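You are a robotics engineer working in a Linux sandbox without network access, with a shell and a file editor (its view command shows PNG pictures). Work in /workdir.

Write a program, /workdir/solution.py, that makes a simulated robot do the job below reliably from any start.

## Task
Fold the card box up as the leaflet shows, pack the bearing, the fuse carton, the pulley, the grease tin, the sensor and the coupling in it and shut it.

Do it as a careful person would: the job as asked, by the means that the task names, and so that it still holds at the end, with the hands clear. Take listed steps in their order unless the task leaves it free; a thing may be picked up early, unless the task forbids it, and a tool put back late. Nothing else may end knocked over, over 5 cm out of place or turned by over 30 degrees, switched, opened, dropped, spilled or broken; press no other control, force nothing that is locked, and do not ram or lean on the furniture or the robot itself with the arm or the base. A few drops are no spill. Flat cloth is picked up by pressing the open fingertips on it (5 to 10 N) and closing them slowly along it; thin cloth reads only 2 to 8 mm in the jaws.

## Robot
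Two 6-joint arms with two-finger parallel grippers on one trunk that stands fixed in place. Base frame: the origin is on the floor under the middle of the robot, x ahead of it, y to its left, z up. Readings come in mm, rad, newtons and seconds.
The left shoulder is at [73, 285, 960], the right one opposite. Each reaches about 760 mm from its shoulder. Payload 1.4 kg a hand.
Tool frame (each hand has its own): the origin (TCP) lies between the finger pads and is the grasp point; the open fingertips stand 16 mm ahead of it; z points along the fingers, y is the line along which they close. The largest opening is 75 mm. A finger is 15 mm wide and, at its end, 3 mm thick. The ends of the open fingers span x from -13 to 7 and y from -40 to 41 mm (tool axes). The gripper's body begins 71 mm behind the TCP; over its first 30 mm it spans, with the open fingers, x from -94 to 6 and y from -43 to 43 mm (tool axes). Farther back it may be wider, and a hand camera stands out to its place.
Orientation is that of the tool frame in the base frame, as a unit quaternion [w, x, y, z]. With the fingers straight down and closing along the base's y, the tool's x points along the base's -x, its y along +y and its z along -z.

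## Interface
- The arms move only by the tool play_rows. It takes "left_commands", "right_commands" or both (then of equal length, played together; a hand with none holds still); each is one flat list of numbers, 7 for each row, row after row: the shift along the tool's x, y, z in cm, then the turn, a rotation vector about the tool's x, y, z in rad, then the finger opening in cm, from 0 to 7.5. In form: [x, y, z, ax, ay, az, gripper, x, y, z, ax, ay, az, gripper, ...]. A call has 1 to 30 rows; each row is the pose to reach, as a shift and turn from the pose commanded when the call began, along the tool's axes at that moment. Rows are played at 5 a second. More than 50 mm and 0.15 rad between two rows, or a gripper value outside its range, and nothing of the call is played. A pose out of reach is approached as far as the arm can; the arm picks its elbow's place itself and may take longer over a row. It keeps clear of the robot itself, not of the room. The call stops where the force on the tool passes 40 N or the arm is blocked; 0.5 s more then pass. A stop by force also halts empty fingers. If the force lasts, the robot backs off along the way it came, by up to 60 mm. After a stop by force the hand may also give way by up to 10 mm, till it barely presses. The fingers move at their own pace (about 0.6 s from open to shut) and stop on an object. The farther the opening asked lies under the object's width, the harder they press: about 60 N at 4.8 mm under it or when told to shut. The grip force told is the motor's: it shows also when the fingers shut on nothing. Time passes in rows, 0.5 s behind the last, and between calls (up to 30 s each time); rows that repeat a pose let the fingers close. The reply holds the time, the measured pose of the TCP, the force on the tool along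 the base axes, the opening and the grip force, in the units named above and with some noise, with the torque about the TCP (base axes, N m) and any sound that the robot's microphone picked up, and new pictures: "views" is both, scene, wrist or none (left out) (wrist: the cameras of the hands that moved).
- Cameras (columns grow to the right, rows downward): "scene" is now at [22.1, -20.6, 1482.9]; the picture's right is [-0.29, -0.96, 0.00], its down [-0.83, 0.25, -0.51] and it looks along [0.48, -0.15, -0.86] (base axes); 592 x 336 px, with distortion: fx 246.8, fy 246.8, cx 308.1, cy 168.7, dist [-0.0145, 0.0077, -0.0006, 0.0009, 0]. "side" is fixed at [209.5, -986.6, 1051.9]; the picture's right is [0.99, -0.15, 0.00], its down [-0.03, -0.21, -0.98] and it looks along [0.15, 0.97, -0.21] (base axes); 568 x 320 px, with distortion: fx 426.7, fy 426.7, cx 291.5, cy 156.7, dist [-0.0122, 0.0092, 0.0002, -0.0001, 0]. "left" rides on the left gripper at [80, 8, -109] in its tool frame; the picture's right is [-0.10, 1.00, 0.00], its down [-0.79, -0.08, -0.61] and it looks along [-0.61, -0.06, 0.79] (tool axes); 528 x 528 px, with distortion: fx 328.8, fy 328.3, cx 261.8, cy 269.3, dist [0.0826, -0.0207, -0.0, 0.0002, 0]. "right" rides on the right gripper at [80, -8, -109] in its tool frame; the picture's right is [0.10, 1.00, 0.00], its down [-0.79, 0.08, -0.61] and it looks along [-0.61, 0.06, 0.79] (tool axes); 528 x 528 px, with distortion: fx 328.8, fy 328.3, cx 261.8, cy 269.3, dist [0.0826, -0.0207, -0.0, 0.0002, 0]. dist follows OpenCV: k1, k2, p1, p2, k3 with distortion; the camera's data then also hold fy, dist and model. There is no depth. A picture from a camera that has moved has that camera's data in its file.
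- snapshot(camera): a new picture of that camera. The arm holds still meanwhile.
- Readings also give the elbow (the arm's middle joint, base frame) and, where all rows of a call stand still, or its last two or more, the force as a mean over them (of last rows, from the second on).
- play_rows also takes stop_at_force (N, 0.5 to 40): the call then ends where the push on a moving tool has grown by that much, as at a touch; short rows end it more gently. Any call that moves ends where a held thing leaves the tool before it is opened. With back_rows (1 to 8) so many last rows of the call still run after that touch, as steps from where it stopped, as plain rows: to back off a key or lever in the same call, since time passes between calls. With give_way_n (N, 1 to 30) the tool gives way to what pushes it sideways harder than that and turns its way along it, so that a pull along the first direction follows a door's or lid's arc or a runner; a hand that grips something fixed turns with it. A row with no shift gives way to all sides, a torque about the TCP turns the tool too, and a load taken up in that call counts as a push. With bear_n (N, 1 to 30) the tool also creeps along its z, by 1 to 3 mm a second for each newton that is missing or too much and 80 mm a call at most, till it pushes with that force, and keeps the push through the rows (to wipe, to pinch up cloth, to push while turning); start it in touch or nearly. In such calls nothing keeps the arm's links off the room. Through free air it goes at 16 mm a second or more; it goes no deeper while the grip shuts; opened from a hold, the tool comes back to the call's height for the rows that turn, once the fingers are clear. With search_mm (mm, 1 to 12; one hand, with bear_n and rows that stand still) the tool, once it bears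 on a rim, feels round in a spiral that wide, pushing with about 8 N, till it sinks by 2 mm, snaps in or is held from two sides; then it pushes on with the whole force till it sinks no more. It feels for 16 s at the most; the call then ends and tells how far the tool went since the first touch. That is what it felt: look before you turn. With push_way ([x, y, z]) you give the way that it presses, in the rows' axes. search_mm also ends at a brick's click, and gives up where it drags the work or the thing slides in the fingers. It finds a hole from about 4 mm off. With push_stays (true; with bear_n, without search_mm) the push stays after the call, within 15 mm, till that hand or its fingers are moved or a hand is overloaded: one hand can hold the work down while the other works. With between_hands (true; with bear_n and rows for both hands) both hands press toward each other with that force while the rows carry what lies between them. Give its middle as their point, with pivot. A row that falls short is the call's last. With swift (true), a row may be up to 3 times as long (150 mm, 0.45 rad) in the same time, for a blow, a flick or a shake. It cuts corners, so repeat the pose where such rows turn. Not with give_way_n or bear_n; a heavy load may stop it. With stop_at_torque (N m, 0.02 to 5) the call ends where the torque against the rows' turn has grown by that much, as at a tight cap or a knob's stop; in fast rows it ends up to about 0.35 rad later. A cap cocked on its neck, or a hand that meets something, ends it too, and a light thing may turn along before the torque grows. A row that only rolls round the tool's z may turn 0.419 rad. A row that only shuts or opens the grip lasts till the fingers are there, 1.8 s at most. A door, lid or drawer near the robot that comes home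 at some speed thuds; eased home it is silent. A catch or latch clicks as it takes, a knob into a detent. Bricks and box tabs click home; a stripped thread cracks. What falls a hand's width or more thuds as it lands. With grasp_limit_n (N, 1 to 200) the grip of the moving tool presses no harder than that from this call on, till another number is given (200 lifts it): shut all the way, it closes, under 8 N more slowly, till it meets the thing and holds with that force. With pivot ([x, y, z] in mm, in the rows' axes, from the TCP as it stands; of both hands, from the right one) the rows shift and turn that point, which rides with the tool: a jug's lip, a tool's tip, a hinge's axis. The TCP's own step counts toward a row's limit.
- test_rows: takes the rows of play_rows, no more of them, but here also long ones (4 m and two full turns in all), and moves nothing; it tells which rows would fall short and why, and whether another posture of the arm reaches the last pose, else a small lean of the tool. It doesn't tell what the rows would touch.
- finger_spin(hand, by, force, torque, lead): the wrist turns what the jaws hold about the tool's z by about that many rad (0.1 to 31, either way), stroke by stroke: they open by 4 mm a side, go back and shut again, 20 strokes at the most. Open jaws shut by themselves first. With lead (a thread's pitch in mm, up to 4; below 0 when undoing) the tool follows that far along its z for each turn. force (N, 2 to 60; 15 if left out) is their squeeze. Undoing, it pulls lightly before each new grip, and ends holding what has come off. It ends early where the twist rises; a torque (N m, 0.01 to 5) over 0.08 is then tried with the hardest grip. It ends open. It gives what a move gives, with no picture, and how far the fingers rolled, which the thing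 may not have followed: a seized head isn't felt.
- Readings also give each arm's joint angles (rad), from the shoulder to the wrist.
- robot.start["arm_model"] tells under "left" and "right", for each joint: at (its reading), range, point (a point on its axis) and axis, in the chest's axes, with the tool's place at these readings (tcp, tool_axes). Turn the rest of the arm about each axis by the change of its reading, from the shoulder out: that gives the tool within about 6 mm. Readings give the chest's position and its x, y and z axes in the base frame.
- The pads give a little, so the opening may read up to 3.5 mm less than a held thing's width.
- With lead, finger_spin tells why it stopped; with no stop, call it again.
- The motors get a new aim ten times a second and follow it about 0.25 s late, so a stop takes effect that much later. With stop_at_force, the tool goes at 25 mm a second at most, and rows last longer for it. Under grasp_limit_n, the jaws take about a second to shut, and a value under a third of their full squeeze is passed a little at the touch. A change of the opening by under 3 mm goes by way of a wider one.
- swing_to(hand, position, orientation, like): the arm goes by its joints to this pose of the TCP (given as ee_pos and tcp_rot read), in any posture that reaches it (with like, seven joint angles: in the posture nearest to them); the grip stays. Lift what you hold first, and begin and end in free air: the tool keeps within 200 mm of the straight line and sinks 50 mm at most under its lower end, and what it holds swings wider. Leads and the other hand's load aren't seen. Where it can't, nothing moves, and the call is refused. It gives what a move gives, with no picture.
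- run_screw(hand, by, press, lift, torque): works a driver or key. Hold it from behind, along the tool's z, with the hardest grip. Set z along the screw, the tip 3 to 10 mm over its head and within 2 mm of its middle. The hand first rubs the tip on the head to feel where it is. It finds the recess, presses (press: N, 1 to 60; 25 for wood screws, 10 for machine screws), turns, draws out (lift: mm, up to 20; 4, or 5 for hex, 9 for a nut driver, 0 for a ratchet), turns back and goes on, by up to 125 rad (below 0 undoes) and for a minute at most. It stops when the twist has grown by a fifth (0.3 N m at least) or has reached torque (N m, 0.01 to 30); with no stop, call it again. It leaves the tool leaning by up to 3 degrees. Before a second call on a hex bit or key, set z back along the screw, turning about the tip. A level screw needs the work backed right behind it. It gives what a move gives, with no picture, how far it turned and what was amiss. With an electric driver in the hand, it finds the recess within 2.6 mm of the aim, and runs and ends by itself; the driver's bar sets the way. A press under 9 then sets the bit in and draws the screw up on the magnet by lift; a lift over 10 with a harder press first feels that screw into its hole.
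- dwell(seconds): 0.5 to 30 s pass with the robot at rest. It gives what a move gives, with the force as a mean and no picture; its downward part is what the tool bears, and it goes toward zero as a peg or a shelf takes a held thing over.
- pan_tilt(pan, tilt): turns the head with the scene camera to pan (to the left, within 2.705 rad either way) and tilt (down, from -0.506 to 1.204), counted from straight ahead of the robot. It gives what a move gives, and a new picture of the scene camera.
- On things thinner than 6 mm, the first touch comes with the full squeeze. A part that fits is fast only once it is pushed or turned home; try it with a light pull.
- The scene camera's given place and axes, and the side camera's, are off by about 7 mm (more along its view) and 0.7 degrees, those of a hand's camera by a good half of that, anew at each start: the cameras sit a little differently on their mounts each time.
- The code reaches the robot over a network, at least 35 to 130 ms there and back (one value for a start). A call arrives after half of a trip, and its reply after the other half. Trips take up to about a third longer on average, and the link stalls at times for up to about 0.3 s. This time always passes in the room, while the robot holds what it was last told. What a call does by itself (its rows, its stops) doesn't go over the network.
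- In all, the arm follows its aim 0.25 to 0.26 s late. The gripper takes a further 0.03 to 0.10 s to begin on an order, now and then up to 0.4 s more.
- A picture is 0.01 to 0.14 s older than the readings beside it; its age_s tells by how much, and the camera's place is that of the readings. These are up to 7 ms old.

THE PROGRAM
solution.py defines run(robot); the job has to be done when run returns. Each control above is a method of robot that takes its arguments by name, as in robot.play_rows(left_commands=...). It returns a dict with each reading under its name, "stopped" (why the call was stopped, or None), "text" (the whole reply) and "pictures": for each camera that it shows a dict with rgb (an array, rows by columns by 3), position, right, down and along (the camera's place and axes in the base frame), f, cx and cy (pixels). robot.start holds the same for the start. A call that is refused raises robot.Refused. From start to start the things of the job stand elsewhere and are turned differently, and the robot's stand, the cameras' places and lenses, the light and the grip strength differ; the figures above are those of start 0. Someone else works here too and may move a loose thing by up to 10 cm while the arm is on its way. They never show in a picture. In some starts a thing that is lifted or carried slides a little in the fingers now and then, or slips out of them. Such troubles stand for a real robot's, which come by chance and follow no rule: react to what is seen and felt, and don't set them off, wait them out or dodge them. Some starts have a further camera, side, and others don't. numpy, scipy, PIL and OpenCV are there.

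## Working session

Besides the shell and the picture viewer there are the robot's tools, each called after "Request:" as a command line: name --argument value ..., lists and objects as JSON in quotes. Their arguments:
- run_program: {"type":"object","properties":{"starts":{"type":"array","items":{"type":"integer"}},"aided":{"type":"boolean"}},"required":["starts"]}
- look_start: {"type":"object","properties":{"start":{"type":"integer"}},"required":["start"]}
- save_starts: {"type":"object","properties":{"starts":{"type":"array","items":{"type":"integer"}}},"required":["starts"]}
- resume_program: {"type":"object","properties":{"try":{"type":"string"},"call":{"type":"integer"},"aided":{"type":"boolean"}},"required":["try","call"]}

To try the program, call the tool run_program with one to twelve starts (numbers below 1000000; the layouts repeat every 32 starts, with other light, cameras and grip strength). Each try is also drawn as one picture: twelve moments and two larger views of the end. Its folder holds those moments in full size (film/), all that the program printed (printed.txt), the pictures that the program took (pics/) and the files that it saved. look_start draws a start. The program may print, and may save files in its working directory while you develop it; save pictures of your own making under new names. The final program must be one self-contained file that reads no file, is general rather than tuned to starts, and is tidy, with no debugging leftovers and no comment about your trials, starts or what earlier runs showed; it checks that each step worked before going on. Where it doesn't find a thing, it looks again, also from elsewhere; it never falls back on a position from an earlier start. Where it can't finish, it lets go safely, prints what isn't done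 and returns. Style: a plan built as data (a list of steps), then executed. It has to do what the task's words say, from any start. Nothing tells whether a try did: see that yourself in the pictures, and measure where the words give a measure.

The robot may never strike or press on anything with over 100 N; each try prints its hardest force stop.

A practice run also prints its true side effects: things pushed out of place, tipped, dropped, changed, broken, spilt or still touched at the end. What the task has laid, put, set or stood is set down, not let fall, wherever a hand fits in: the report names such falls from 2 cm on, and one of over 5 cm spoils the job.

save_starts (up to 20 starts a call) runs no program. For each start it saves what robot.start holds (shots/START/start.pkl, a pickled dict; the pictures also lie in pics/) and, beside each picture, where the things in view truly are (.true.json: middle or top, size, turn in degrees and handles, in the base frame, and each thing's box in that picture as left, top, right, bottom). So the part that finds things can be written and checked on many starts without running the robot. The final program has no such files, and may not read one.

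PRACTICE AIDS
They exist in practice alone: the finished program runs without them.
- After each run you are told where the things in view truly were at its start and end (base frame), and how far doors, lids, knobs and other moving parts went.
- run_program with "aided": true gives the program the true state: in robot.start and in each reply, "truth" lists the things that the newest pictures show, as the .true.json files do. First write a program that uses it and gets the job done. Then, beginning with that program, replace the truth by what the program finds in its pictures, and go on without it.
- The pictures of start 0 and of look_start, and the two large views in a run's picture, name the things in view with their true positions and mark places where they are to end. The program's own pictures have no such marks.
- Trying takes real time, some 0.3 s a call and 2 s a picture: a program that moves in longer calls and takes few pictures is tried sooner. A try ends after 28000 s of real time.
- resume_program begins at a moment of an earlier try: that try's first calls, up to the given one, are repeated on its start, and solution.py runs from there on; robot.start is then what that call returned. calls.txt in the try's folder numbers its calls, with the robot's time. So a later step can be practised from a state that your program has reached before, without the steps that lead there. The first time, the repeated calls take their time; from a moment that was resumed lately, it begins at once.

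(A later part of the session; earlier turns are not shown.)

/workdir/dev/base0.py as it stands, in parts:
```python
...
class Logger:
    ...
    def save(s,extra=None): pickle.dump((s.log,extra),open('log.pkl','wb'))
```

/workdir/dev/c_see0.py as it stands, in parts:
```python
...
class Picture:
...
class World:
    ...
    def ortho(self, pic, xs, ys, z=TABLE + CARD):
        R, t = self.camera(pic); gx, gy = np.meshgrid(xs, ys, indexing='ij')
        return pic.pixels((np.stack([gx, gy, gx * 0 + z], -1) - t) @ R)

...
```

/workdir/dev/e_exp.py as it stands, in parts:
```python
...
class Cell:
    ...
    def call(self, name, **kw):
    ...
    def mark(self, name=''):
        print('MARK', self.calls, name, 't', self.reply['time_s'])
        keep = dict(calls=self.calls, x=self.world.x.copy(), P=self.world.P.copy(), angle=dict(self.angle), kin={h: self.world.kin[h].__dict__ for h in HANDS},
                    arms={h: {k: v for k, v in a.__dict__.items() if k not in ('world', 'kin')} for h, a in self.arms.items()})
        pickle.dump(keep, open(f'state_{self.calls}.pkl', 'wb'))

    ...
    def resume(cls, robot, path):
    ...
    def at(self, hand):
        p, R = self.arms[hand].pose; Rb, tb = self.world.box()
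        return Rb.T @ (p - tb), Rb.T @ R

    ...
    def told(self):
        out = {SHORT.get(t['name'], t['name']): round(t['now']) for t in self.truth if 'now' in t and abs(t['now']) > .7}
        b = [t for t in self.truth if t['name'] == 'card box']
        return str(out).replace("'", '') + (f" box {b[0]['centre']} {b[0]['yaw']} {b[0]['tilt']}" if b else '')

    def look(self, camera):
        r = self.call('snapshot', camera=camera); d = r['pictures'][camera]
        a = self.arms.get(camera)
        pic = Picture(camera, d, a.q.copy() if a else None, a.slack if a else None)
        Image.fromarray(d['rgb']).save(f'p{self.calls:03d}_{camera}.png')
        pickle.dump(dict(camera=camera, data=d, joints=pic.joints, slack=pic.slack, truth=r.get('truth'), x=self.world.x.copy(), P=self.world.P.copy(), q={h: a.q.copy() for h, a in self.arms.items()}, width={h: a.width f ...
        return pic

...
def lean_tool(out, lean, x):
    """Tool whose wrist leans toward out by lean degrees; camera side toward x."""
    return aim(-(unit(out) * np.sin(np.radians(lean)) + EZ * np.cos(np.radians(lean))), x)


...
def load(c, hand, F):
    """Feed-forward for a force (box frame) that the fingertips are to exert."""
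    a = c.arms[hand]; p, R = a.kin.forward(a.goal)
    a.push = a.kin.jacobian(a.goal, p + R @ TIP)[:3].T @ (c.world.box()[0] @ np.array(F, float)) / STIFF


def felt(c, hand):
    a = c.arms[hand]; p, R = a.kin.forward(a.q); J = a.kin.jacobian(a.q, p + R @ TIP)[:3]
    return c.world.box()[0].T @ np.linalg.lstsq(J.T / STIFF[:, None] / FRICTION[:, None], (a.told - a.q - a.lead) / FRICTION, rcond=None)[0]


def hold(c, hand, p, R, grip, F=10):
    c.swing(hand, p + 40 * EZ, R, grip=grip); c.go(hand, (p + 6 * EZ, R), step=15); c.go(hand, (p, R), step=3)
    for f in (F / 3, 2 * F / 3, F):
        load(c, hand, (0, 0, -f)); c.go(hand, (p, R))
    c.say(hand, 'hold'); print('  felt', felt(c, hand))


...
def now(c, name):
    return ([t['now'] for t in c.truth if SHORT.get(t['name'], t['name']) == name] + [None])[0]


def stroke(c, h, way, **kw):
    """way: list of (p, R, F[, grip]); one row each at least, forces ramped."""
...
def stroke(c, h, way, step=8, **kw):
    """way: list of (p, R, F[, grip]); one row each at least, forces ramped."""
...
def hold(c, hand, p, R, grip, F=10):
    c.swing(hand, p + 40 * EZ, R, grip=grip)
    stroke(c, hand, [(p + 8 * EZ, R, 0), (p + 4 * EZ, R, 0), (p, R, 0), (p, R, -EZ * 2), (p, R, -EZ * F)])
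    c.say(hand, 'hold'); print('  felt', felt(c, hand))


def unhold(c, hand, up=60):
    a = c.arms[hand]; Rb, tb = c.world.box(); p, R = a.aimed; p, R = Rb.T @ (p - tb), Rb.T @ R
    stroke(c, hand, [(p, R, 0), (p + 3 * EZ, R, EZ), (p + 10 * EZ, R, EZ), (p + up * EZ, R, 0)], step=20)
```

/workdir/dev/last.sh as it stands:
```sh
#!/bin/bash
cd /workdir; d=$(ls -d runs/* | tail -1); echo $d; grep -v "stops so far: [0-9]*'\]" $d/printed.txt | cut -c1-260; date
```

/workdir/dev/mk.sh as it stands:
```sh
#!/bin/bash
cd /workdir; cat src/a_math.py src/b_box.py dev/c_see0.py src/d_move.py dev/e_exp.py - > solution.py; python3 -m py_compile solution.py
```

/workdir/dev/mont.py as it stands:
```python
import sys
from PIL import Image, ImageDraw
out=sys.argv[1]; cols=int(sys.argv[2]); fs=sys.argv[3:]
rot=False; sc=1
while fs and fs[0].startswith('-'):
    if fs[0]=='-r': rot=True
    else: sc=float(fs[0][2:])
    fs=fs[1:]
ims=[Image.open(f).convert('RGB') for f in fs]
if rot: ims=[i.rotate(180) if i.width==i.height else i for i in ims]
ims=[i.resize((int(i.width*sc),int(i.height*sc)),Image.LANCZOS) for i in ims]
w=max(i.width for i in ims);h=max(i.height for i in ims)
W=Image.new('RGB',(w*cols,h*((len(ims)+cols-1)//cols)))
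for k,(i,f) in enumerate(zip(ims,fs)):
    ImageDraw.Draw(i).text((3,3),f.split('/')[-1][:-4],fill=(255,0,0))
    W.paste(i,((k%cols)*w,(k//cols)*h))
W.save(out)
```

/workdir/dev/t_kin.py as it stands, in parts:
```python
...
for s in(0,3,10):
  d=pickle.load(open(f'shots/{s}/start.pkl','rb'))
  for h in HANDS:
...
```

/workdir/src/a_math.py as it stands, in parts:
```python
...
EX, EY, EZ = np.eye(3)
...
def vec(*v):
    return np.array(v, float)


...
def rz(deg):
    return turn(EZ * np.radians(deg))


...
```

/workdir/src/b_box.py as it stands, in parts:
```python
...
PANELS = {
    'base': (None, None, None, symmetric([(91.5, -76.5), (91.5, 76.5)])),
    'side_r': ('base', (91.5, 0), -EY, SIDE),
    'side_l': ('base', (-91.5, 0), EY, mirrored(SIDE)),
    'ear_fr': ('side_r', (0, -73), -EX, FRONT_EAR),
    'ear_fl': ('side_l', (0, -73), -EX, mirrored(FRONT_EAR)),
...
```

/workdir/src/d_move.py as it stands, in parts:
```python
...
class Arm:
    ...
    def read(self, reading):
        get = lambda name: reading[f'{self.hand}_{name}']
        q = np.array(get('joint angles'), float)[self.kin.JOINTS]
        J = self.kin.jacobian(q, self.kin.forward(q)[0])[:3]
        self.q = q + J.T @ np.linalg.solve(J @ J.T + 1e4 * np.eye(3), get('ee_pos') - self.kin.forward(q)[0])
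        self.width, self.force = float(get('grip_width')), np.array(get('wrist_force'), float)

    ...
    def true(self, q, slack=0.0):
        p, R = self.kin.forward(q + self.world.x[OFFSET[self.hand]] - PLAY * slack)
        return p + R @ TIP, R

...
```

Request:
resume_program --try "007_start30" --call 34 --aided true

```text
start 30: the program ran to its end; ended at 105 s after 12 calls; force stops 0; side effects: spares is still touched; picture: runs/014_start30/film.png
truly, at the start (base frame, mm): card box middle [422.0, 59.0, 741.0], turned -92.0 degrees; bearing middle [550.0, -186.0, 752.0], turned 177.0 degrees; card box inside top [424.0, 59.0, 743.0], turned -92.0 degrees; fuse carton middle [461.0, -174.0, 753.0], turned 168.0 degrees; pulley middle [539.0, -265.0, 754.0], turned 172.0 degrees; grease tin middle [450.0, -253.0, 753.0], turned -176.0 degrees; sensor middle [524.0, -344.0, 753.0], turned 175.0 degrees; coupling middle [439.0, -332.0, 755.0], turned 172.0 degrees; card box inner wall middle [265.0, 65.0, 741.0], turned to 0.0 degrees (shut 90.0, open 0.0); card box wall top middle [293.0, 64.0, 741.0], turned to -0.0 degrees (shut 90.0, open 0.0); card box front wall middle [321.0, 63.0, 741.0], turned to -0.0 degrees (shut 90.0, open 0.0); card box right front ear middle [316.0, -53.0, 741.0], turned to -0.0 degrees (shut 90.0, open 0.0); card box right side middle [418.0, -57.0, 741.0], turned to 0.0 degrees (shut 90.0, open 0.0); card box left front ear middle [323.0, 179.0, 741.0], turned to -0.0 degrees (shut 90.0, open 0.0); spares tray middle [495.0, -259.0, 746.0], turned 172.0 degrees; card box left side middle [426.0, 176.0, 741.0], turned to 0.0 degrees (shut 90.0, open 0.0)
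truly, at the end (base frame, mm): card box middle [422.0, 59.0, 741.0], turned -92.0 degrees; card box inside top [423.0, 59.0, 743.0], turned -92.0 degrees; fuse carton middle [461.0, -174.0, 753.0], turned 168.0 degrees; grease tin middle [450.0, -253.0, 753.0], turned -176.0 degrees; sensor middle [524.0, -344.0, 753.0], turned 175.0 degrees; coupling middle [439.0, -332.0, 755.0], turned 172.0 degrees; card box left side middle [426.0, 175.0, 742.0], turned to 1.0 degrees (shut 90.0, open 0.0); card box back wall middle [523.0, 56.0, 741.0], turned to 0.1 degrees (shut 90.0, open 0.0); card box front wall middle [321.0, 63.0, 741.0], turned to 0.0 degrees (shut 90.0, open 0.0); card box right side middle [418.0, -57.0, 741.0], turned to 0.0 degrees (shut 90.0, open 0.0); card box left back ear middle [526.0, 172.0, 742.0], turned to 0.1 degrees (shut 90.0, open 0.0); card box left front ear middle [323.0, 179.0, 742.0], turned to 0.0 degrees (shut 90.0, open 0.0); card box wall top middle [293.0, 64.0, 742.0], turned to -0.0 degrees (shut 90.0, open 0.0); card box right back ear middle [519.0, -60.0, 742.0], turned to 0.1 degrees (shut 90.0, open 0.0); card box right front ear middle [315.0, -53.0, 742.0], turned to 0.0 degrees (shut 90.0, open 0.0); card box inner wall middle [265.0, 64.0, 742.0], turned to -0.0 degrees (shut 90.0, open 0.0)
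truly, parts that move: card box inner wall turns from 90 (shut) to 0 (open) degrees: 0 at the start, 0 to 0 on the way, -0 at the end; card box wall top turns from 90 (shut) to 0 (open) degrees: -0 at the start, -0 to -0 on the way, -0 at the end; card box front wall turns from 90 (shut) to 0 (open) degrees: -0 at the start, -0 to -0 on the way, 0 at the end; card box right front ear turns from 90 (shut) to 0 (open) degrees: -0 at the start, -0 to -0 on the way, 0 at the end; card box right side turns from 90 (shut) to 0 (open) degrees: 0 at the start, 0 to 0 on the way, 0 at the end; card box left front ear turns from 90 (shut) to 0 (open) degrees: -0 at the start, -0 to -0 on the way, 0 at the end; card box left side turns from 90 (shut) to 0 (open) degrees: 0 at the start, 0 to 2.4 on the way, 1 at the end; card box left back ear turns from 90 (shut) to 0 (open) degrees: 0 at the start, 0 to 0.1 on the way, 0.1 at the end
{} box [422.0, 60.0, 741.0] -92.0 0
37 hold right at [ 8.4 -5.1 -6.4] aim [5. 0. 3.] F [-5.4  3.  22.9] w 0.0 {} box [422.0, 60.0, 741.0] -92.0 0
  felt [  1.   -0.  -20.3]
down [-149.3   -1.2    0.8] [ 0.2 -0.  -0.7] {} box [422.0, 60.0, 741.0] -92.0 0
in [-137.    -1.1    1.6] [ 7.9  0.1 -1.6] {} box [422.0, 59.0, 741.0] -92.0 0
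MARK 39  t 89.2
(2, 6) [-137.    -0.9    4.1] [7.8 0.  1.8] {side_l: 2} box [422.0, 59.0, 741.0] -92.0 0
(10, 14) [-91.5  -1.7  20.9] [1.  0.8 1.1] {side_l: 1} box [422.0, 59.0, 741.0] -92.0 0
(18, 22) [-88.4   0.7  25.5] [0.6 0.3 1.5] {side_l: 1} box [422.0, 59.0, 741.0] -92.0 0
(26, 30) [-87.1   0.8  29.4] [-0.1  0.1  1.3] {side_l: 1} box [422.0, 59.0, 741.0] -92.0 0
(35, 40, 45) [-92.8   0.3  37. ] [-0.1  0.2  0.3] {side_l: 1} box [422.0, 59.0, 741.0] -92.0 0
{side_l: 1} box [422.0, 59.0, 741.0] -92.0 0
MARK 46  t 104.9
```

```bash
cd /workdir; dev/mk.sh <<'EOF'
def run(robot):
    c = Cell.resume(robot, '/workdir/runs/007_start30/state_34.pkl'); h = 'left'
    unhold(c, 'right')
    hold(c, 'right', vec(5, 0, 3), lean_tool(EX, 10, -EY), 0, 23)
    H = vec(-91.5, 0, 0)
    def arc(th, r): t = np.radians(th); return H + r * vec(-np.cos(t), 0, np.sin(t))
    def dn(th): t = np.radians(th); return vec(-np.cos(t), 0, np.sin(t)), vec(np.sin(t), 0, np.cos(t))
    def say(x): print(x, c.at(h)[0] - o, felt(c, h), c.told())
    for lean, N in ((3, 8), (7, 8), (0, 8), (3, 11)):
        print('==', lean, N)
        G = 30; R = lean_tool(-EX, lean, -EY); o = R[:, 1] * np.sign(R[0, 1]) * G / 2
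        stroke(c, h, [(vec(-152, 0, 30) + o, R, 0, G), (vec(-150, 0, 6) + o, R, 0), (vec(-148, 0, 0) + o, R, (0, 0, -5))]); say('down')
        stroke(c, h, [(vec(-140, 0, 0) + o, R, (2, 0, -5)), (vec(-140, 0, 0) + o, R, (N, 0, -5))]); say('in')
        stroke(c, h, [(vec(-140, 0, 0) + o, R, (N, 0, -2)), (vec(-140, 0, 0.5) + o, R, (N, 0, 0))]); say('ease')
        for ths in ((2, 4), (6, 8), (10, 12), (14, 17), (20, 24), (28, 32), (36, 40, 45)):
            stroke(c, h, [(arc(th, 49) + o, R, vec(N * min(1, 1.6 - th / 40), 0, min(.5 + th / 12, 1.5))) for th in ths]); say(ths)
            if c.at(h)[0][0] - o[0] > arc(ths[-1], 49)[0] + 20: break
        if now(c, 'side_l') > 20: break
    c.mark()
    def release():
        p = c.at(h)[0] - o
        stroke(c, h, [(p + o, R, (0, 0, 0)), (vec(min(p[0] - 20, -125), 0, max(p[2] - 15, 6)) + o, R, (0, 0, 0))]); say('released')
    if now(c, 'side_l') > 20:
        for th in (60, 90, 110, 130):
            cur = now(c, 'side_l')
            way = [(arc(cur - 10, 42) - 3 * EX + o, R, (0, 0, 0))]
            for a in list(np.arange(cur + 5, th, 12)) + [th]:
                way.append((arc(a, 44) + o if a <= 90 else vec(arc(a, 49)[0], 0, arc(a, 49)[2] - 8) + o, R, 4 * dn(a)[1] * [1, 1, a < 90]))
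            stroke(c, h, way[th == 60:]); say(th); release()
            if th == 60: c.mark()
        c.call('dwell', seconds=10); c.look(h); print(c.told()); c.mark()
EOF
```

```text
(no output)
```

Request:
resume_program --try "007_start30" --call 34 --aided true

```text
start 30: the program ran to its end; ended at 159 s after 45 calls; force stops 0; side effects: spares is still touched; picture: runs/015_start30/film.png
truly, at the start (base frame, mm): card box middle [422.0, 59.0, 741.0], turned -92.0 degrees; bearing middle [550.0, -186.0, 752.0], turned 177.0 degrees; card box inside top [424.0, 59.0, 743.0], turned -92.0 degrees; fuse carton middle [461.0, -174.0, 753.0], turned 168.0 degrees; pulley middle [539.0, -265.0, 754.0], turned 172.0 degrees; grease tin middle [450.0, -253.0, 753.0], turned -176.0 degrees; sensor middle [524.0, -344.0, 753.0], turned 175.0 degrees; coupling middle [439.0, -332.0, 755.0], turned 172.0 degrees; card box inner wall middle [265.0, 65.0, 741.0], turned to 0.0 degrees (shut 90.0, open 0.0); card box wall top middle [293.0, 64.0, 741.0], turned to -0.0 degrees (shut 90.0, open 0.0); card box front wall middle [321.0, 63.0, 741.0], turned to -0.0 degrees (shut 90.0, open 0.0); card box right front ear middle [316.0, -53.0, 741.0], turned to -0.0 degrees (shut 90.0, open 0.0); card box right side middle [418.0, -57.0, 741.0], turned to 0.0 degrees (shut 90.0, open 0.0); card box left front ear middle [323.0, 179.0, 741.0], turned to -0.0 degrees (shut 90.0, open 0.0); spares tray middle [495.0, -259.0, 746.0], turned 172.0 degrees; card box left side middle [426.0, 176.0, 741.0], turned to 0.0 degrees (shut 90.0, open 0.0)
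truly, at the end (base frame, mm): card box middle [421.0, 52.0, 741.0], turned -92.0 degrees; card box inside top [423.0, 52.0, 743.0], turned -92.0 degrees; fuse carton middle [461.0, -174.0, 753.0], turned 168.0 degrees; grease tin middle [450.0, -253.0, 753.0], turned -176.0 degrees; sensor middle [524.0, -344.0, 753.0], turned 175.0 degrees; coupling middle [439.0, -332.0, 755.0], turned 172.0 degrees; card box left side middle [425.0, 168.0, 746.0], turned to 10.9 degrees (shut 90.0, open 0.0); card box back wall middle [522.0, 49.0, 741.0], turned to 0.1 degrees (shut 90.0, open 0.0); card box front wall middle [320.0, 56.0, 742.0], turned to 0.0 degrees (shut 90.0, open 0.0); card box right side middle [417.0, -64.0, 742.0], turned to 0.1 degrees (shut 90.0, open 0.0); card box left back ear middle [525.0, 165.0, 746.0], turned to 0.4 degrees (shut 90.0, open 0.0); card box left front ear middle [322.0, 171.0, 746.0], turned to 0.1 degrees (shut 90.0, open 0.0); card box wall top middle [292.0, 57.0, 742.0], turned to -0.0 degrees (shut 90.0, open 0.0); card box right back ear middle [518.0, -67.0, 742.0], turned to 0.1 degrees (shut 90.0, open 0.0); card box right front ear middle [315.0, -60.0, 742.0], turned to 0.1 degrees (shut 90.0, open 0.0); card box inner wall middle [264.0, 57.0, 742.0], turned to -0.0 degrees (shut 90.0, open 0.0)
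truly, parts that move: card box inner wall turns from 90 (shut) to 0 (open) degrees: 0 at the start, 0 to 0 on the way, -0 at the end; card box wall top turns from 90 (shut) to 0 (open) degrees: -0 at the start, -0 to -0 on the way, -0 at the end; card box front wall turns from 90 (shut) to 0 (open) degrees: -0 at the start, -0 to -0 on the way, 0 at the end; card box right front ear turns from 90 (shut) to 0 (open) degrees: -0 at the start, -0 to 0.1 on the way, 0.1 at the end; card box right side turns from 90 (shut) to 0 (open) degrees: 0 at the start, 0 to 0.1 on the way, 0.1 at the end; card box left front ear turns from 90 (shut) to 0 (open) degrees: -0 at the start, -0 to 0.2 on the way, 0.1 at the end; card box left side turns from 90 (shut) to 0 (open) degrees: 0 at the start, 0 to 37.6 on the way, 10.9 at the end; card box left back ear turns from 90 (shut) to 0 (open) degrees: 0 at the start, 0 to 0.4 on the way, 0.4 at the end
741.0] -92.0 0
ease [-136.1   -0.8    3. ] [ 7.2  0.1 -2.1] {side_l: 1} box [421.0, 58.0, 741.0] -92.0 0
(2, 4) [-136.3   -0.5    4.3] [ 6.8  0.2 -0. ] {side_l: 3} box [421.0, 58.0, 741.0] -92.0 0
(6, 8) [-135.3   -0.5    8.9] [ 7.1  0.1 -0.5] {side_l: 8} box [421.0, 58.0, 741.0] -92.0 0
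(10, 12) [-134.4   -0.5   12.5] [7.  0.1 0.2] {side_l: 13} box [421.0, 58.0, 741.0] -92.0 0
(14, 17) [-98.9  -4.8  20.1] [1.2 0.9 1.7] {side_l: 11} box [421.0, 58.0, 741.0] -92.0 0
== 3 11
down [-146.6   -1.1    0.4] [-0.2 -0.  -4.7] {} box [421.0, 58.0, 741.0] -92.0 0
in [-133.7   -2.     1.2] [ 9.9  0.1 -6. ] {side_l: 1} box [421.0, 57.0, 741.0] -92.0 0
ease [-130.2   -2.6    1.5] [ 9.2  0.2 -0.9] {side_l: 2} box [421.0, 54.0, 741.0] -92.0 0
(2, 4) [-130.7   -2.6    5.7] [8.8 0.4 0.7] {side_l: 6} box [421.0, 54.0, 741.0] -92.0 0
(6, 8) [-129.6   -2.4    8.8] [9.  0.2 0.7] {side_l: 10} box [421.0, 53.0, 741.0] -92.0 0
(10, 12) [-128.6   -2.4   13. ] [9.  0.2 0.8] {side_l: 15} box [421.0, 53.0, 741.0] -92.0 0
(14, 17) [-127.2   -2.7   17.6] [9.  0.3 0. ] {side_l: 20} box [421.0, 53.0, 741.0] -92.0 0
(20, 24) [-124.9   -2.4   23. ] [8.9 0.2 0. ] {side_l: 27} box [421.0, 53.0, 741.0] -92.0 0
(28, 32) [-124.3   -2.4   25.4] [7.  0.1 1. ] {side_l: 30} box [421.0, 53.0, 741.0] -92.0 0
(36, 40, 45) [-122.4   -2.7   30.2] [4.2 0.1 2.9] {side_l: 38} box [421.0, 53.0, 741.0] -92.0 0
MARK 69  t 124.0
60 [-96.8   2.7  44.1] [ 0.7  0.  -0.1] {side_l: 14} box [421.0, 53.0, 741.0] -92.0 0
released [-125.5   -0.5   28.4] [0.  0.1 0.8] {side_l: 14} box [421.0, 53.0, 741.0] -92.0 0
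MARK 71  t 127.6
90 [-74.9   3.2  48. ] [ 0.9 -0.3  0.3] {side_l: 14} box [421.0, 52.0, 741.0] -92.0 0
released [-126.7   -2.5   30.3] [-0.   0.1  1.8] {side_l: 14} box [421.0, 52.0, 741.0] -92.0 0
   !! 74 ['left hand out of reach, approached as far as the arm can: row 20 (row 20: the arm would meet the other arm; short by 6.0 mm and 0.0 rad)']
110 [-73.8   1.4  45. ] [ 2.9 -0.9 -2.5] {side_l: 12} box [421.0, 52.0, 741.0] -92.0 0
released [-146.6   -1.1   32.5] [ 2.5 -0.5 -1.7] {side_l: 12} box [421.0, 52.0, 741.0] -92.0 0
   !! 76 ['left hand out of reach, approached as far as the arm can: row 22 (row 22: the arm would meet the other arm; short by 4.0 mm and 0.0 rad)']
130 [-73.1   1.6  46.5] [ 4.5 -1.6 -7.1] {side_l: 11} box [421.0, 52.0, 741.0] -92.0 0
released [-158.    -1.2   42.7] [ 4.5 -0.8 -8.8] {side_l: 11} box [421.0, 52.0, 741.0] -92.0 0
{side_l: 11} box [421.0, 52.0, 741.0] -92.0 0
MARK 79  t 159.3
```

```bash
cd /workdir; dev/last.sh | head -32
```

```text
runs/015_start30
37 hold right at [ 6.7 -5.6 -6.1] aim [5. 0. 3.] F [-5.5  2.5 22.3] w 0.0 {} box [422.0, 59.0, 741.0] -92.0 0
  felt [  1.2   0.1 -20.2]
== 3 8
down [-150.1   -0.4    0.4] [ 0.3 -0.1 -4.3] {} box [422.0, 59.0, 741.0] -92.0 0
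in [-137.2   -1.8    1. ] [ 7.4  0.1 -5. ] {} box [422.0, 59.0, 741.0] -92.0 0
ease [-137.1   -1.5    3.3] [ 7.5  0.2 -1.6] {side_l: 2} box [422.0, 59.0, 741.0] -92.0 0
(2, 4) [-121.6    2.7    8. ] [ 4.1 -0.  -0.8] {side_l: 1} box [422.0, 59.0, 741.0] -92.0 0
(6, 8) [-101.5    0.6   12.5] [1.  0.3 0.6] {side_l: 1} box [422.0, 59.0, 741.0] -92.0 0
== 7 8
down [-147.8   -1.9   -0.1] [-0.   0.  -4.8] {side_l: 1} box [422.0, 59.0, 741.0] -92.0 0
in [-136.7   -2.     0.6] [ 7.4  0.1 -5.4] {side_l: 1} box [422.0, 59.0, 741.0] -92.0 0
ease [-136.5   -2.4    1. ] [ 7.3  0.2 -0.7] {side_l: 1} box [422.0, 59.0, 741.0] -92.0 0
(2, 4) [-137.    -1.9    2.1] [6.8 0.3 1.4] {side_l: 2} box [422.0, 59.0, 741.0] -92.0 0
(6, 8) [-136.3   -2.2    4.9] [7.1 0.1 1.2] {side_l: 5} box [422.0, 59.0, 741.0] -92.0 0
(10, 12) [-136.1   -2.1    8.4] [ 7.2 -0.   1.7] {side_l: 9} box [422.0, 59.0, 741.0] -92.0 0
(14, 17) [-135.4   -2.2   10.6] [ 7.  -0.1  2.7] {side_l: 12} box [422.0, 58.0, 741.0] -92.0 0
(20, 24) [-134.1   -2.1   14.8] [ 7.  -0.2  3.3] {side_l: 17} box [422.0, 58.0, 741.0] -92.0 0
(28, 32) [-132.6   -2.3   20.1] [ 5.8 -0.1  3.1] {side_l: 24} box [422.0, 58.0, 741.0] -92.0 0
(36, 40, 45) [-111.3    1.6   39.2] [1.3 0.1 0.6] {side_l: 9} box [422.0, 58.0, 741.0] -92.0 0
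== 0 8
down [-149.4    0.2    2.5] [ 0.3  0.  -6. ] {} box [422.0, 58.0, 741.0] -92.0 0
in [-135.7   -0.1    3. ] [ 7.3  0.1 -6.7] {} box [422.0, 58.0, 741.0] -92.0 0
ease [-136.1   -0.8    3. ] [ 7.2  0.1 -2.1] {side_l: 1} box [421.0, 58.0, 741.0] -92.0 0
(2, 4) [-136.3   -0.5    4.3] [ 6.8  0.2 -0. ] {side_l: 3} box [421.0, 58.0, 741.0] -92.0 0
(6, 8) [-135.3   -0.5    8.9] [ 7.1  0.1 -0.5] {side_l: 8} box [421.0, 58.0, 741.0] -92.0 0
(10, 12) [-134.4   -0.5   12.5] [7.  0.1 0.2] {side_l: 13} box [421.0, 58.0, 741.0] -92.0 0
(14, 17) [-98.9  -4.8  20.1] [1.2 0.9 1.7] {side_l: 11} box [421.0, 58.0, 741.0] -92.0 0
== 3 11
down [-146.6   -1.1    0.4] [-0.2 -0.  -4.7] {} box [421.0, 58.0, 741.0] -92.0 0
in [-133.7   -2.     1.2] [ 9.9  0.1 -6. ] {side_l: 1} box [421.0, 57.0, 741.0] -92.0 0
ease [-130.2   -2.6    1.5] [ 9.2  0.2 -0.9] {side_l: 2} box [421.0, 54.0, 741.0] -92.0 0
```

```bash
cd /workdir; cat dev/ortho0.py | head -40; ls shots/3 shots/3/pics; python3 -c "
import json
for t in json.load(open('shots/3/pics/000_scene.true.json')) if isinstance(json.load(open('shots/3/pics/000_scene.true.json')),list) else json.load(open('shots/3/pics/000_scene.true.json')).items(): print(t)" | cut -c1-400
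```

```text
exec(open('dev/base0.py').read())
import cv2
log,C=pickle.load(open('runs/004_start3/log.pkl','rb'))
def proj(pic,X):
    Rc=np.array([pic['right'],pic['down'],pic['along']]); Y=(X-pic['position'])@Rc.T
    z=np.maximum(Y[...,2],1e-3);x=Y[...,0]/z;y=Y[...,1]/z;r2=np.minimum(x*x+y*y,2.0);k1,k2,p1,p2,k3=pic['dist']
    d=1+k1*r2+k2*r2*r2
    return np.stack([pic['f']*(x*d+2*p1*x*y+p2*(r2+2*x*x))+pic['cx'],pic['fy']*(y*d+p1*(r2+2*y*y)+2*p2*x*y)+pic['cy']],-1)
gx,gy=np.meshgrid(np.arange(-170,170,1.),np.arange(340,-220,-1.))
X=np.stack([gx,gy,gx*0+3],-1)@rz(-95).T+[377,257,740]
ims=[]
for n,kw,r in log:
    if n=='snapshot':
        p=r['pictures']['left']; uv=proj(p,X).astype(np.float32)
        ims.append(cv2.remap(p['rgb'],uv[...,0],uv[...,1],cv2.INTER_LINEAR))
for im in ims:
    for x in(-91.5,91.5): cv2.line(im,(int(170+x),0),(int(170+x),560),(0,255,0),1)
    for y in(-76.5,76.5): cv2.line(im,(0,int(340-y)),(340,int(340-y)),(0,255,0),1)
Image.fromarray(np.vstack([np.hstack([ims[i] for i in (1,3,5,6,12)]),np.hstack([ims[i] for i in (14,15,18,19,23)])])).save('/tmp/a.png')
print([ (k,type(v)) for k,v in log[-3][2].items()][-6:])
shots/3:
pics
start.pkl

shots/3/pics:
000_left.json
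000_left.png
000_left.true.json
000_right.json
000_right.png
000_right.true.json
000_scene.json
000_scene.png
000_scene.true.json
000_side.json
000_side.png
000_side.true.json
('time_s', 0.0)
('things', [{'name': 'card box', 'centre': [377.0, 257.0, 741.0], 'size': [183.0, 153.0, 3.0], 'yaw': -95.0, 'tilt': 0, 'foot_top_z': [740.0, 743.0], 'box': [203, 154, 271, 207]}, {'name': 'bearing', 'centre': [588.0, -80.0, 752.0], 'size': [42.0, 42.0, 16.0], 'yaw': -178.0, 'tilt': 0, 'foot_top_z': [744.0, 760.0], 'box': [345, 128, 357, 141]}, {'name': 'card box inside', 'top': [379.0, 257.0, 743
```

```bash
cd /workdir; cat > dev/lib.py <<'EOF'
import os; os.chdir('/workdir')
for f in ('src/a_math.py','src/b_box.py','dev/c_see0.py','src/d_move.py','dev/e_exp.py'): exec(open(f).read())
import json, glob
def things(s):
    out={}
    for f in glob.glob(f'shots/{s}/pics/*.true.json'):
        for t in json.load(open(f))['things']: out[t['name']]=t
    return out
EOF
cat > /tmp/lay.py <<'EOF'
exec(open('/workdir/dev/lib.py').read())
ims=[]
S=4.
for s in range(32):
    st=pickle.load(open(f'shots/{s}/start.pkl','rb')); pic=Picture('scene',st['pictures']['scene']); w=World({})
    xs=np.arange(1000,0,-S); ys=np.arange(900,-700,-S)
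    uv=w.ortho(pic,xs,ys,740).astype(np.float32); im=cv2.remap(st['pictures']['scene']['rgb'],uv[...,0],uv[...,1],cv2.INTER_LINEAR)
    im=np.clip(im*(170/np.percentile(im,85)),0,255).astype(np.uint8).copy()
    px=lambda P:np.round(np.c_[(900-P[:,1])/S,(1000-P[:,0])/S]).astype(np.int32)
    T=things(s)
    for c,yaw,col in ((T['card box']['centre'][:2],T['card box']['yaw'],(255,255,0)),((380,60),-90,(255,0,0))):
        M=np.zeros(im.shape[:2],np.uint8)
        for *_,o in PANELS.values(): cv2.fillPoly(M,[px(np.array(o)@rz(yaw)[:2,:2].T+c)],1)
        cv2.drawContours(im,cv2.findContours(M,cv2.RETR_EXTERNAL,cv2.CHAIN_APPROX_NONE)[0],-1,col,1)
    t=T.get('spares tray')
    if t: cv2.polylines(im,[px(np.array([[1,1],[1,-1],[-1,-1],[-1,1]])*np.array(t['size'][:2])/2@rz(t['yaw'])[:2,:2].T+t['centre'][:2])],1,(0,0,255),1)
    cv2.putText(im,str(s),(5,20),0,.6,(0,255,0),2); ims.append(im)
    print(s,T['card box']['centre'][:2],T['card box']['yaw'],t and (t['centre'][:2],t['yaw']),[ (k,v['centre']) for k,v in T.items() if 'card box' not in k and k not in('spares tray','bearing','fuse carton','pulley','grease tin','sensor','coupling') and 'centre' in v])
for k in range(2): Image.fromarray(np.vstack([np.hstack(ims[k*16+i*4:k*16+i*4+4]) for i in range(4)])).save(f'/tmp/m{k}.png')
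EOF
python3 /tmp/lay.py
```

```text
0 [368.0, 74.0] -23.0 None []
1 [307.0, 73.0] -76.0 ([403.0, -271.0], 83.0) []
2 [349.0, 152.0] -64.0 ([398.0, -188.0], -92.0) []
3 [377.0, 257.0] -95.0 ([539.0, -157.0], 177.0) []
4 [292.0, 209.0] -93.0 None []
5 [449.0, 126.0] -83.0 None []
6 [456.0, 82.0] -58.0 ([490.0, -263.0], -130.0) []
7 [281.0, 185.0] -93.0 ([491.0, -206.0], -170.0) []
8 [371.0, 305.0] -108.0 None []
9 [392.0, 70.0] -114.0 ([409.0, -335.0], -153.0) []
10 [406.0, 299.0] -120.0 None []
11 [377.0, 146.0] -114.0 ([425.0, -181.0], -106.0) []
12 [390.0, 109.0] -87.0 None []
13 [387.0, 190.0] -108.0 None []
14 [403.0, 52.0] -73.0 None []
15 [307.0, 58.0] -91.0 ([354.0, -215.0], -102.0) []
16 [341.0, 71.0] -79.0 None []
17 [461.0, 240.0] -78.0 None []
18 [415.0, 20.0] 25.0 ([389.0, -367.0], -124.0) []
19 [334.0, 281.0] -94.0 ([413.0, -112.0], 113.0) []
20 [413.0, 164.0] -97.0 None []
21 [318.0, 272.0] 41.0 ([426.0, -182.0], 40.0) []
22 [414.0, 91.0] -117.0 None []
23 [336.0, -28.0] -91.0 None []
24 [433.0, 96.0] -75.0 ([529.0, -245.0], -1.0) []
25 [427.0, 244.0] -104.0 ([416.0, -120.0], 31.0) []
26 [399.0, 119.0] -96.0 None []
27 [395.0, 205.0] -90.0 ([364.0, -199.0], 40.0) []
28 [348.0, 103.0] 36.0 None []
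29 [396.0, 257.0] -90.0 None []
30 [422.0, 59.0] -92.0 ([495.0, -259.0], 172.0) []
31 [316.0, 230.0] -113.0 ([409.0, -144.0], -51.0) []
```

View /tmp/m0.png

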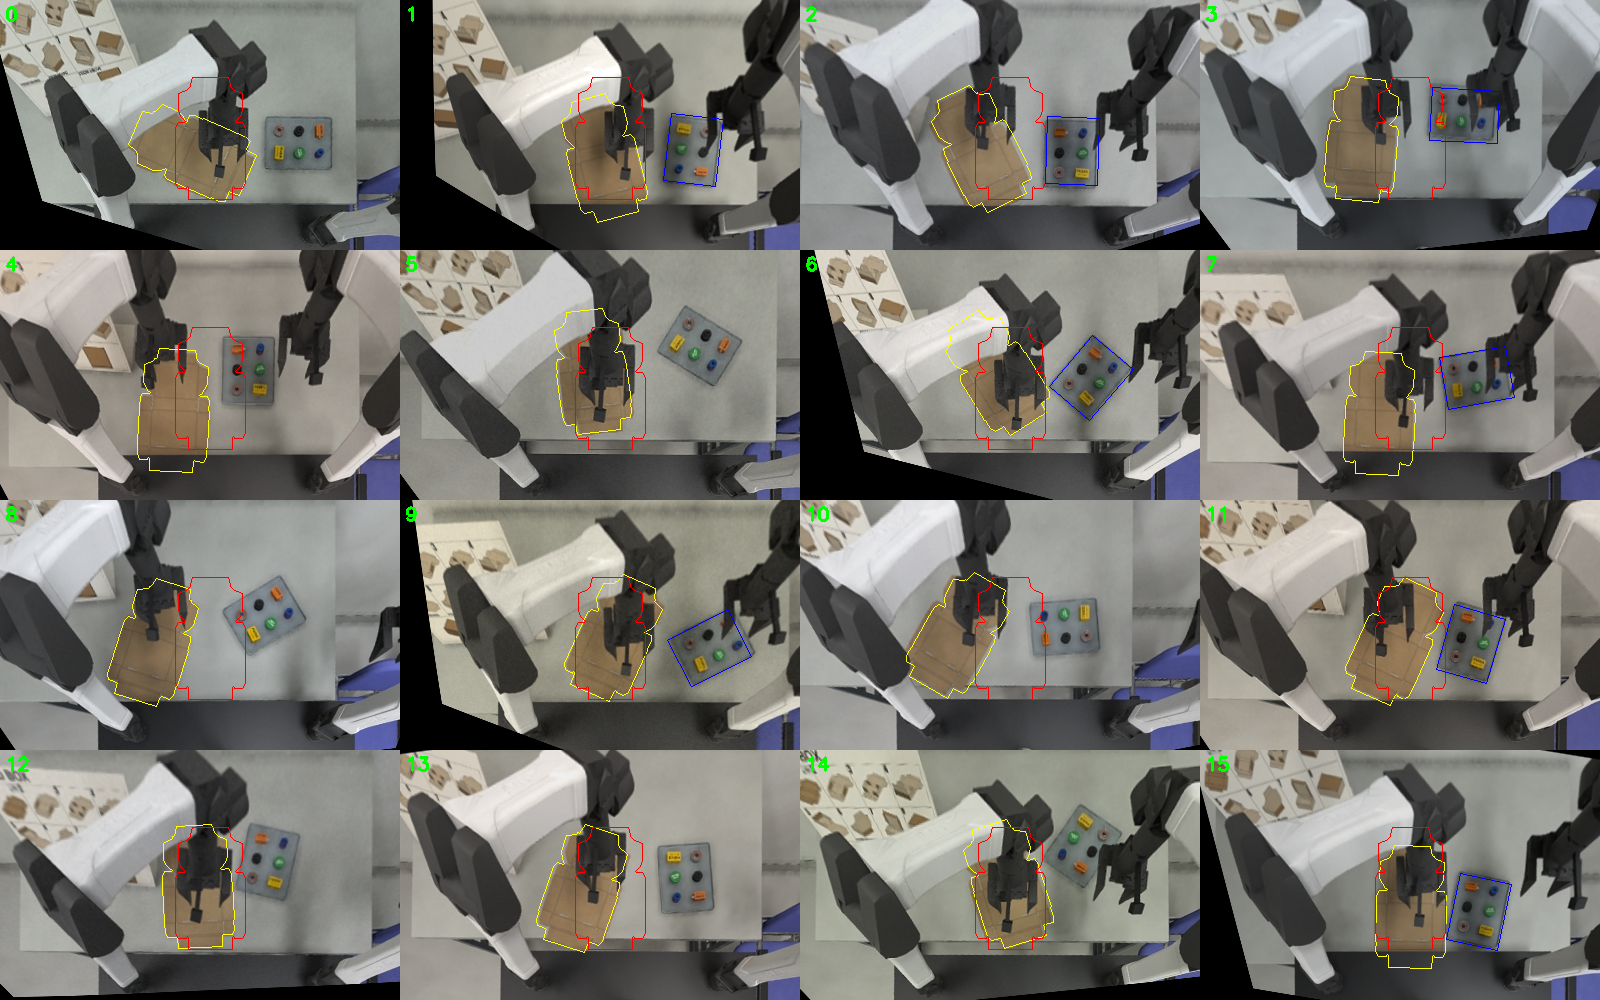

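View /tmp/m1.png

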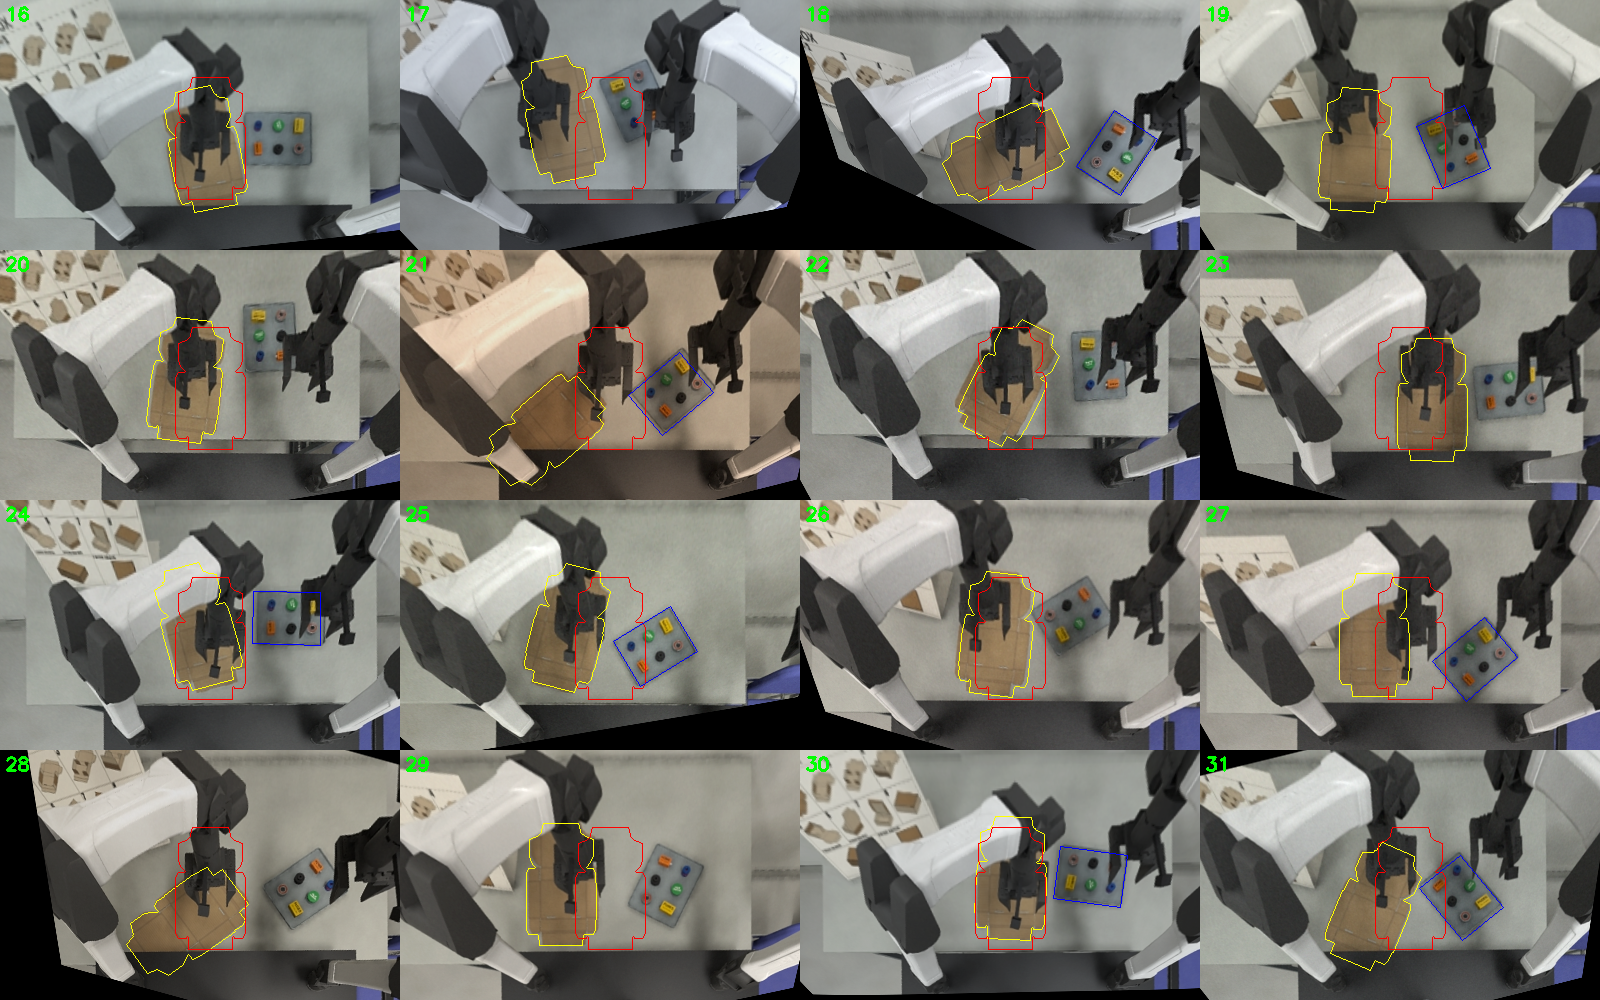

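```bash
cd /workdir; ls shots/*/pics/000_side.png | wc -l; python3 dev/mont.py /tmp/m0.png 2 -s1.4 shots/{7,21,4,28}/pics/000_scene.png $(ls shots/{7,21,4,28,1,15,23,31}/pics/000_side.png 2>/dev/null | head -4)
```

```text
32
```

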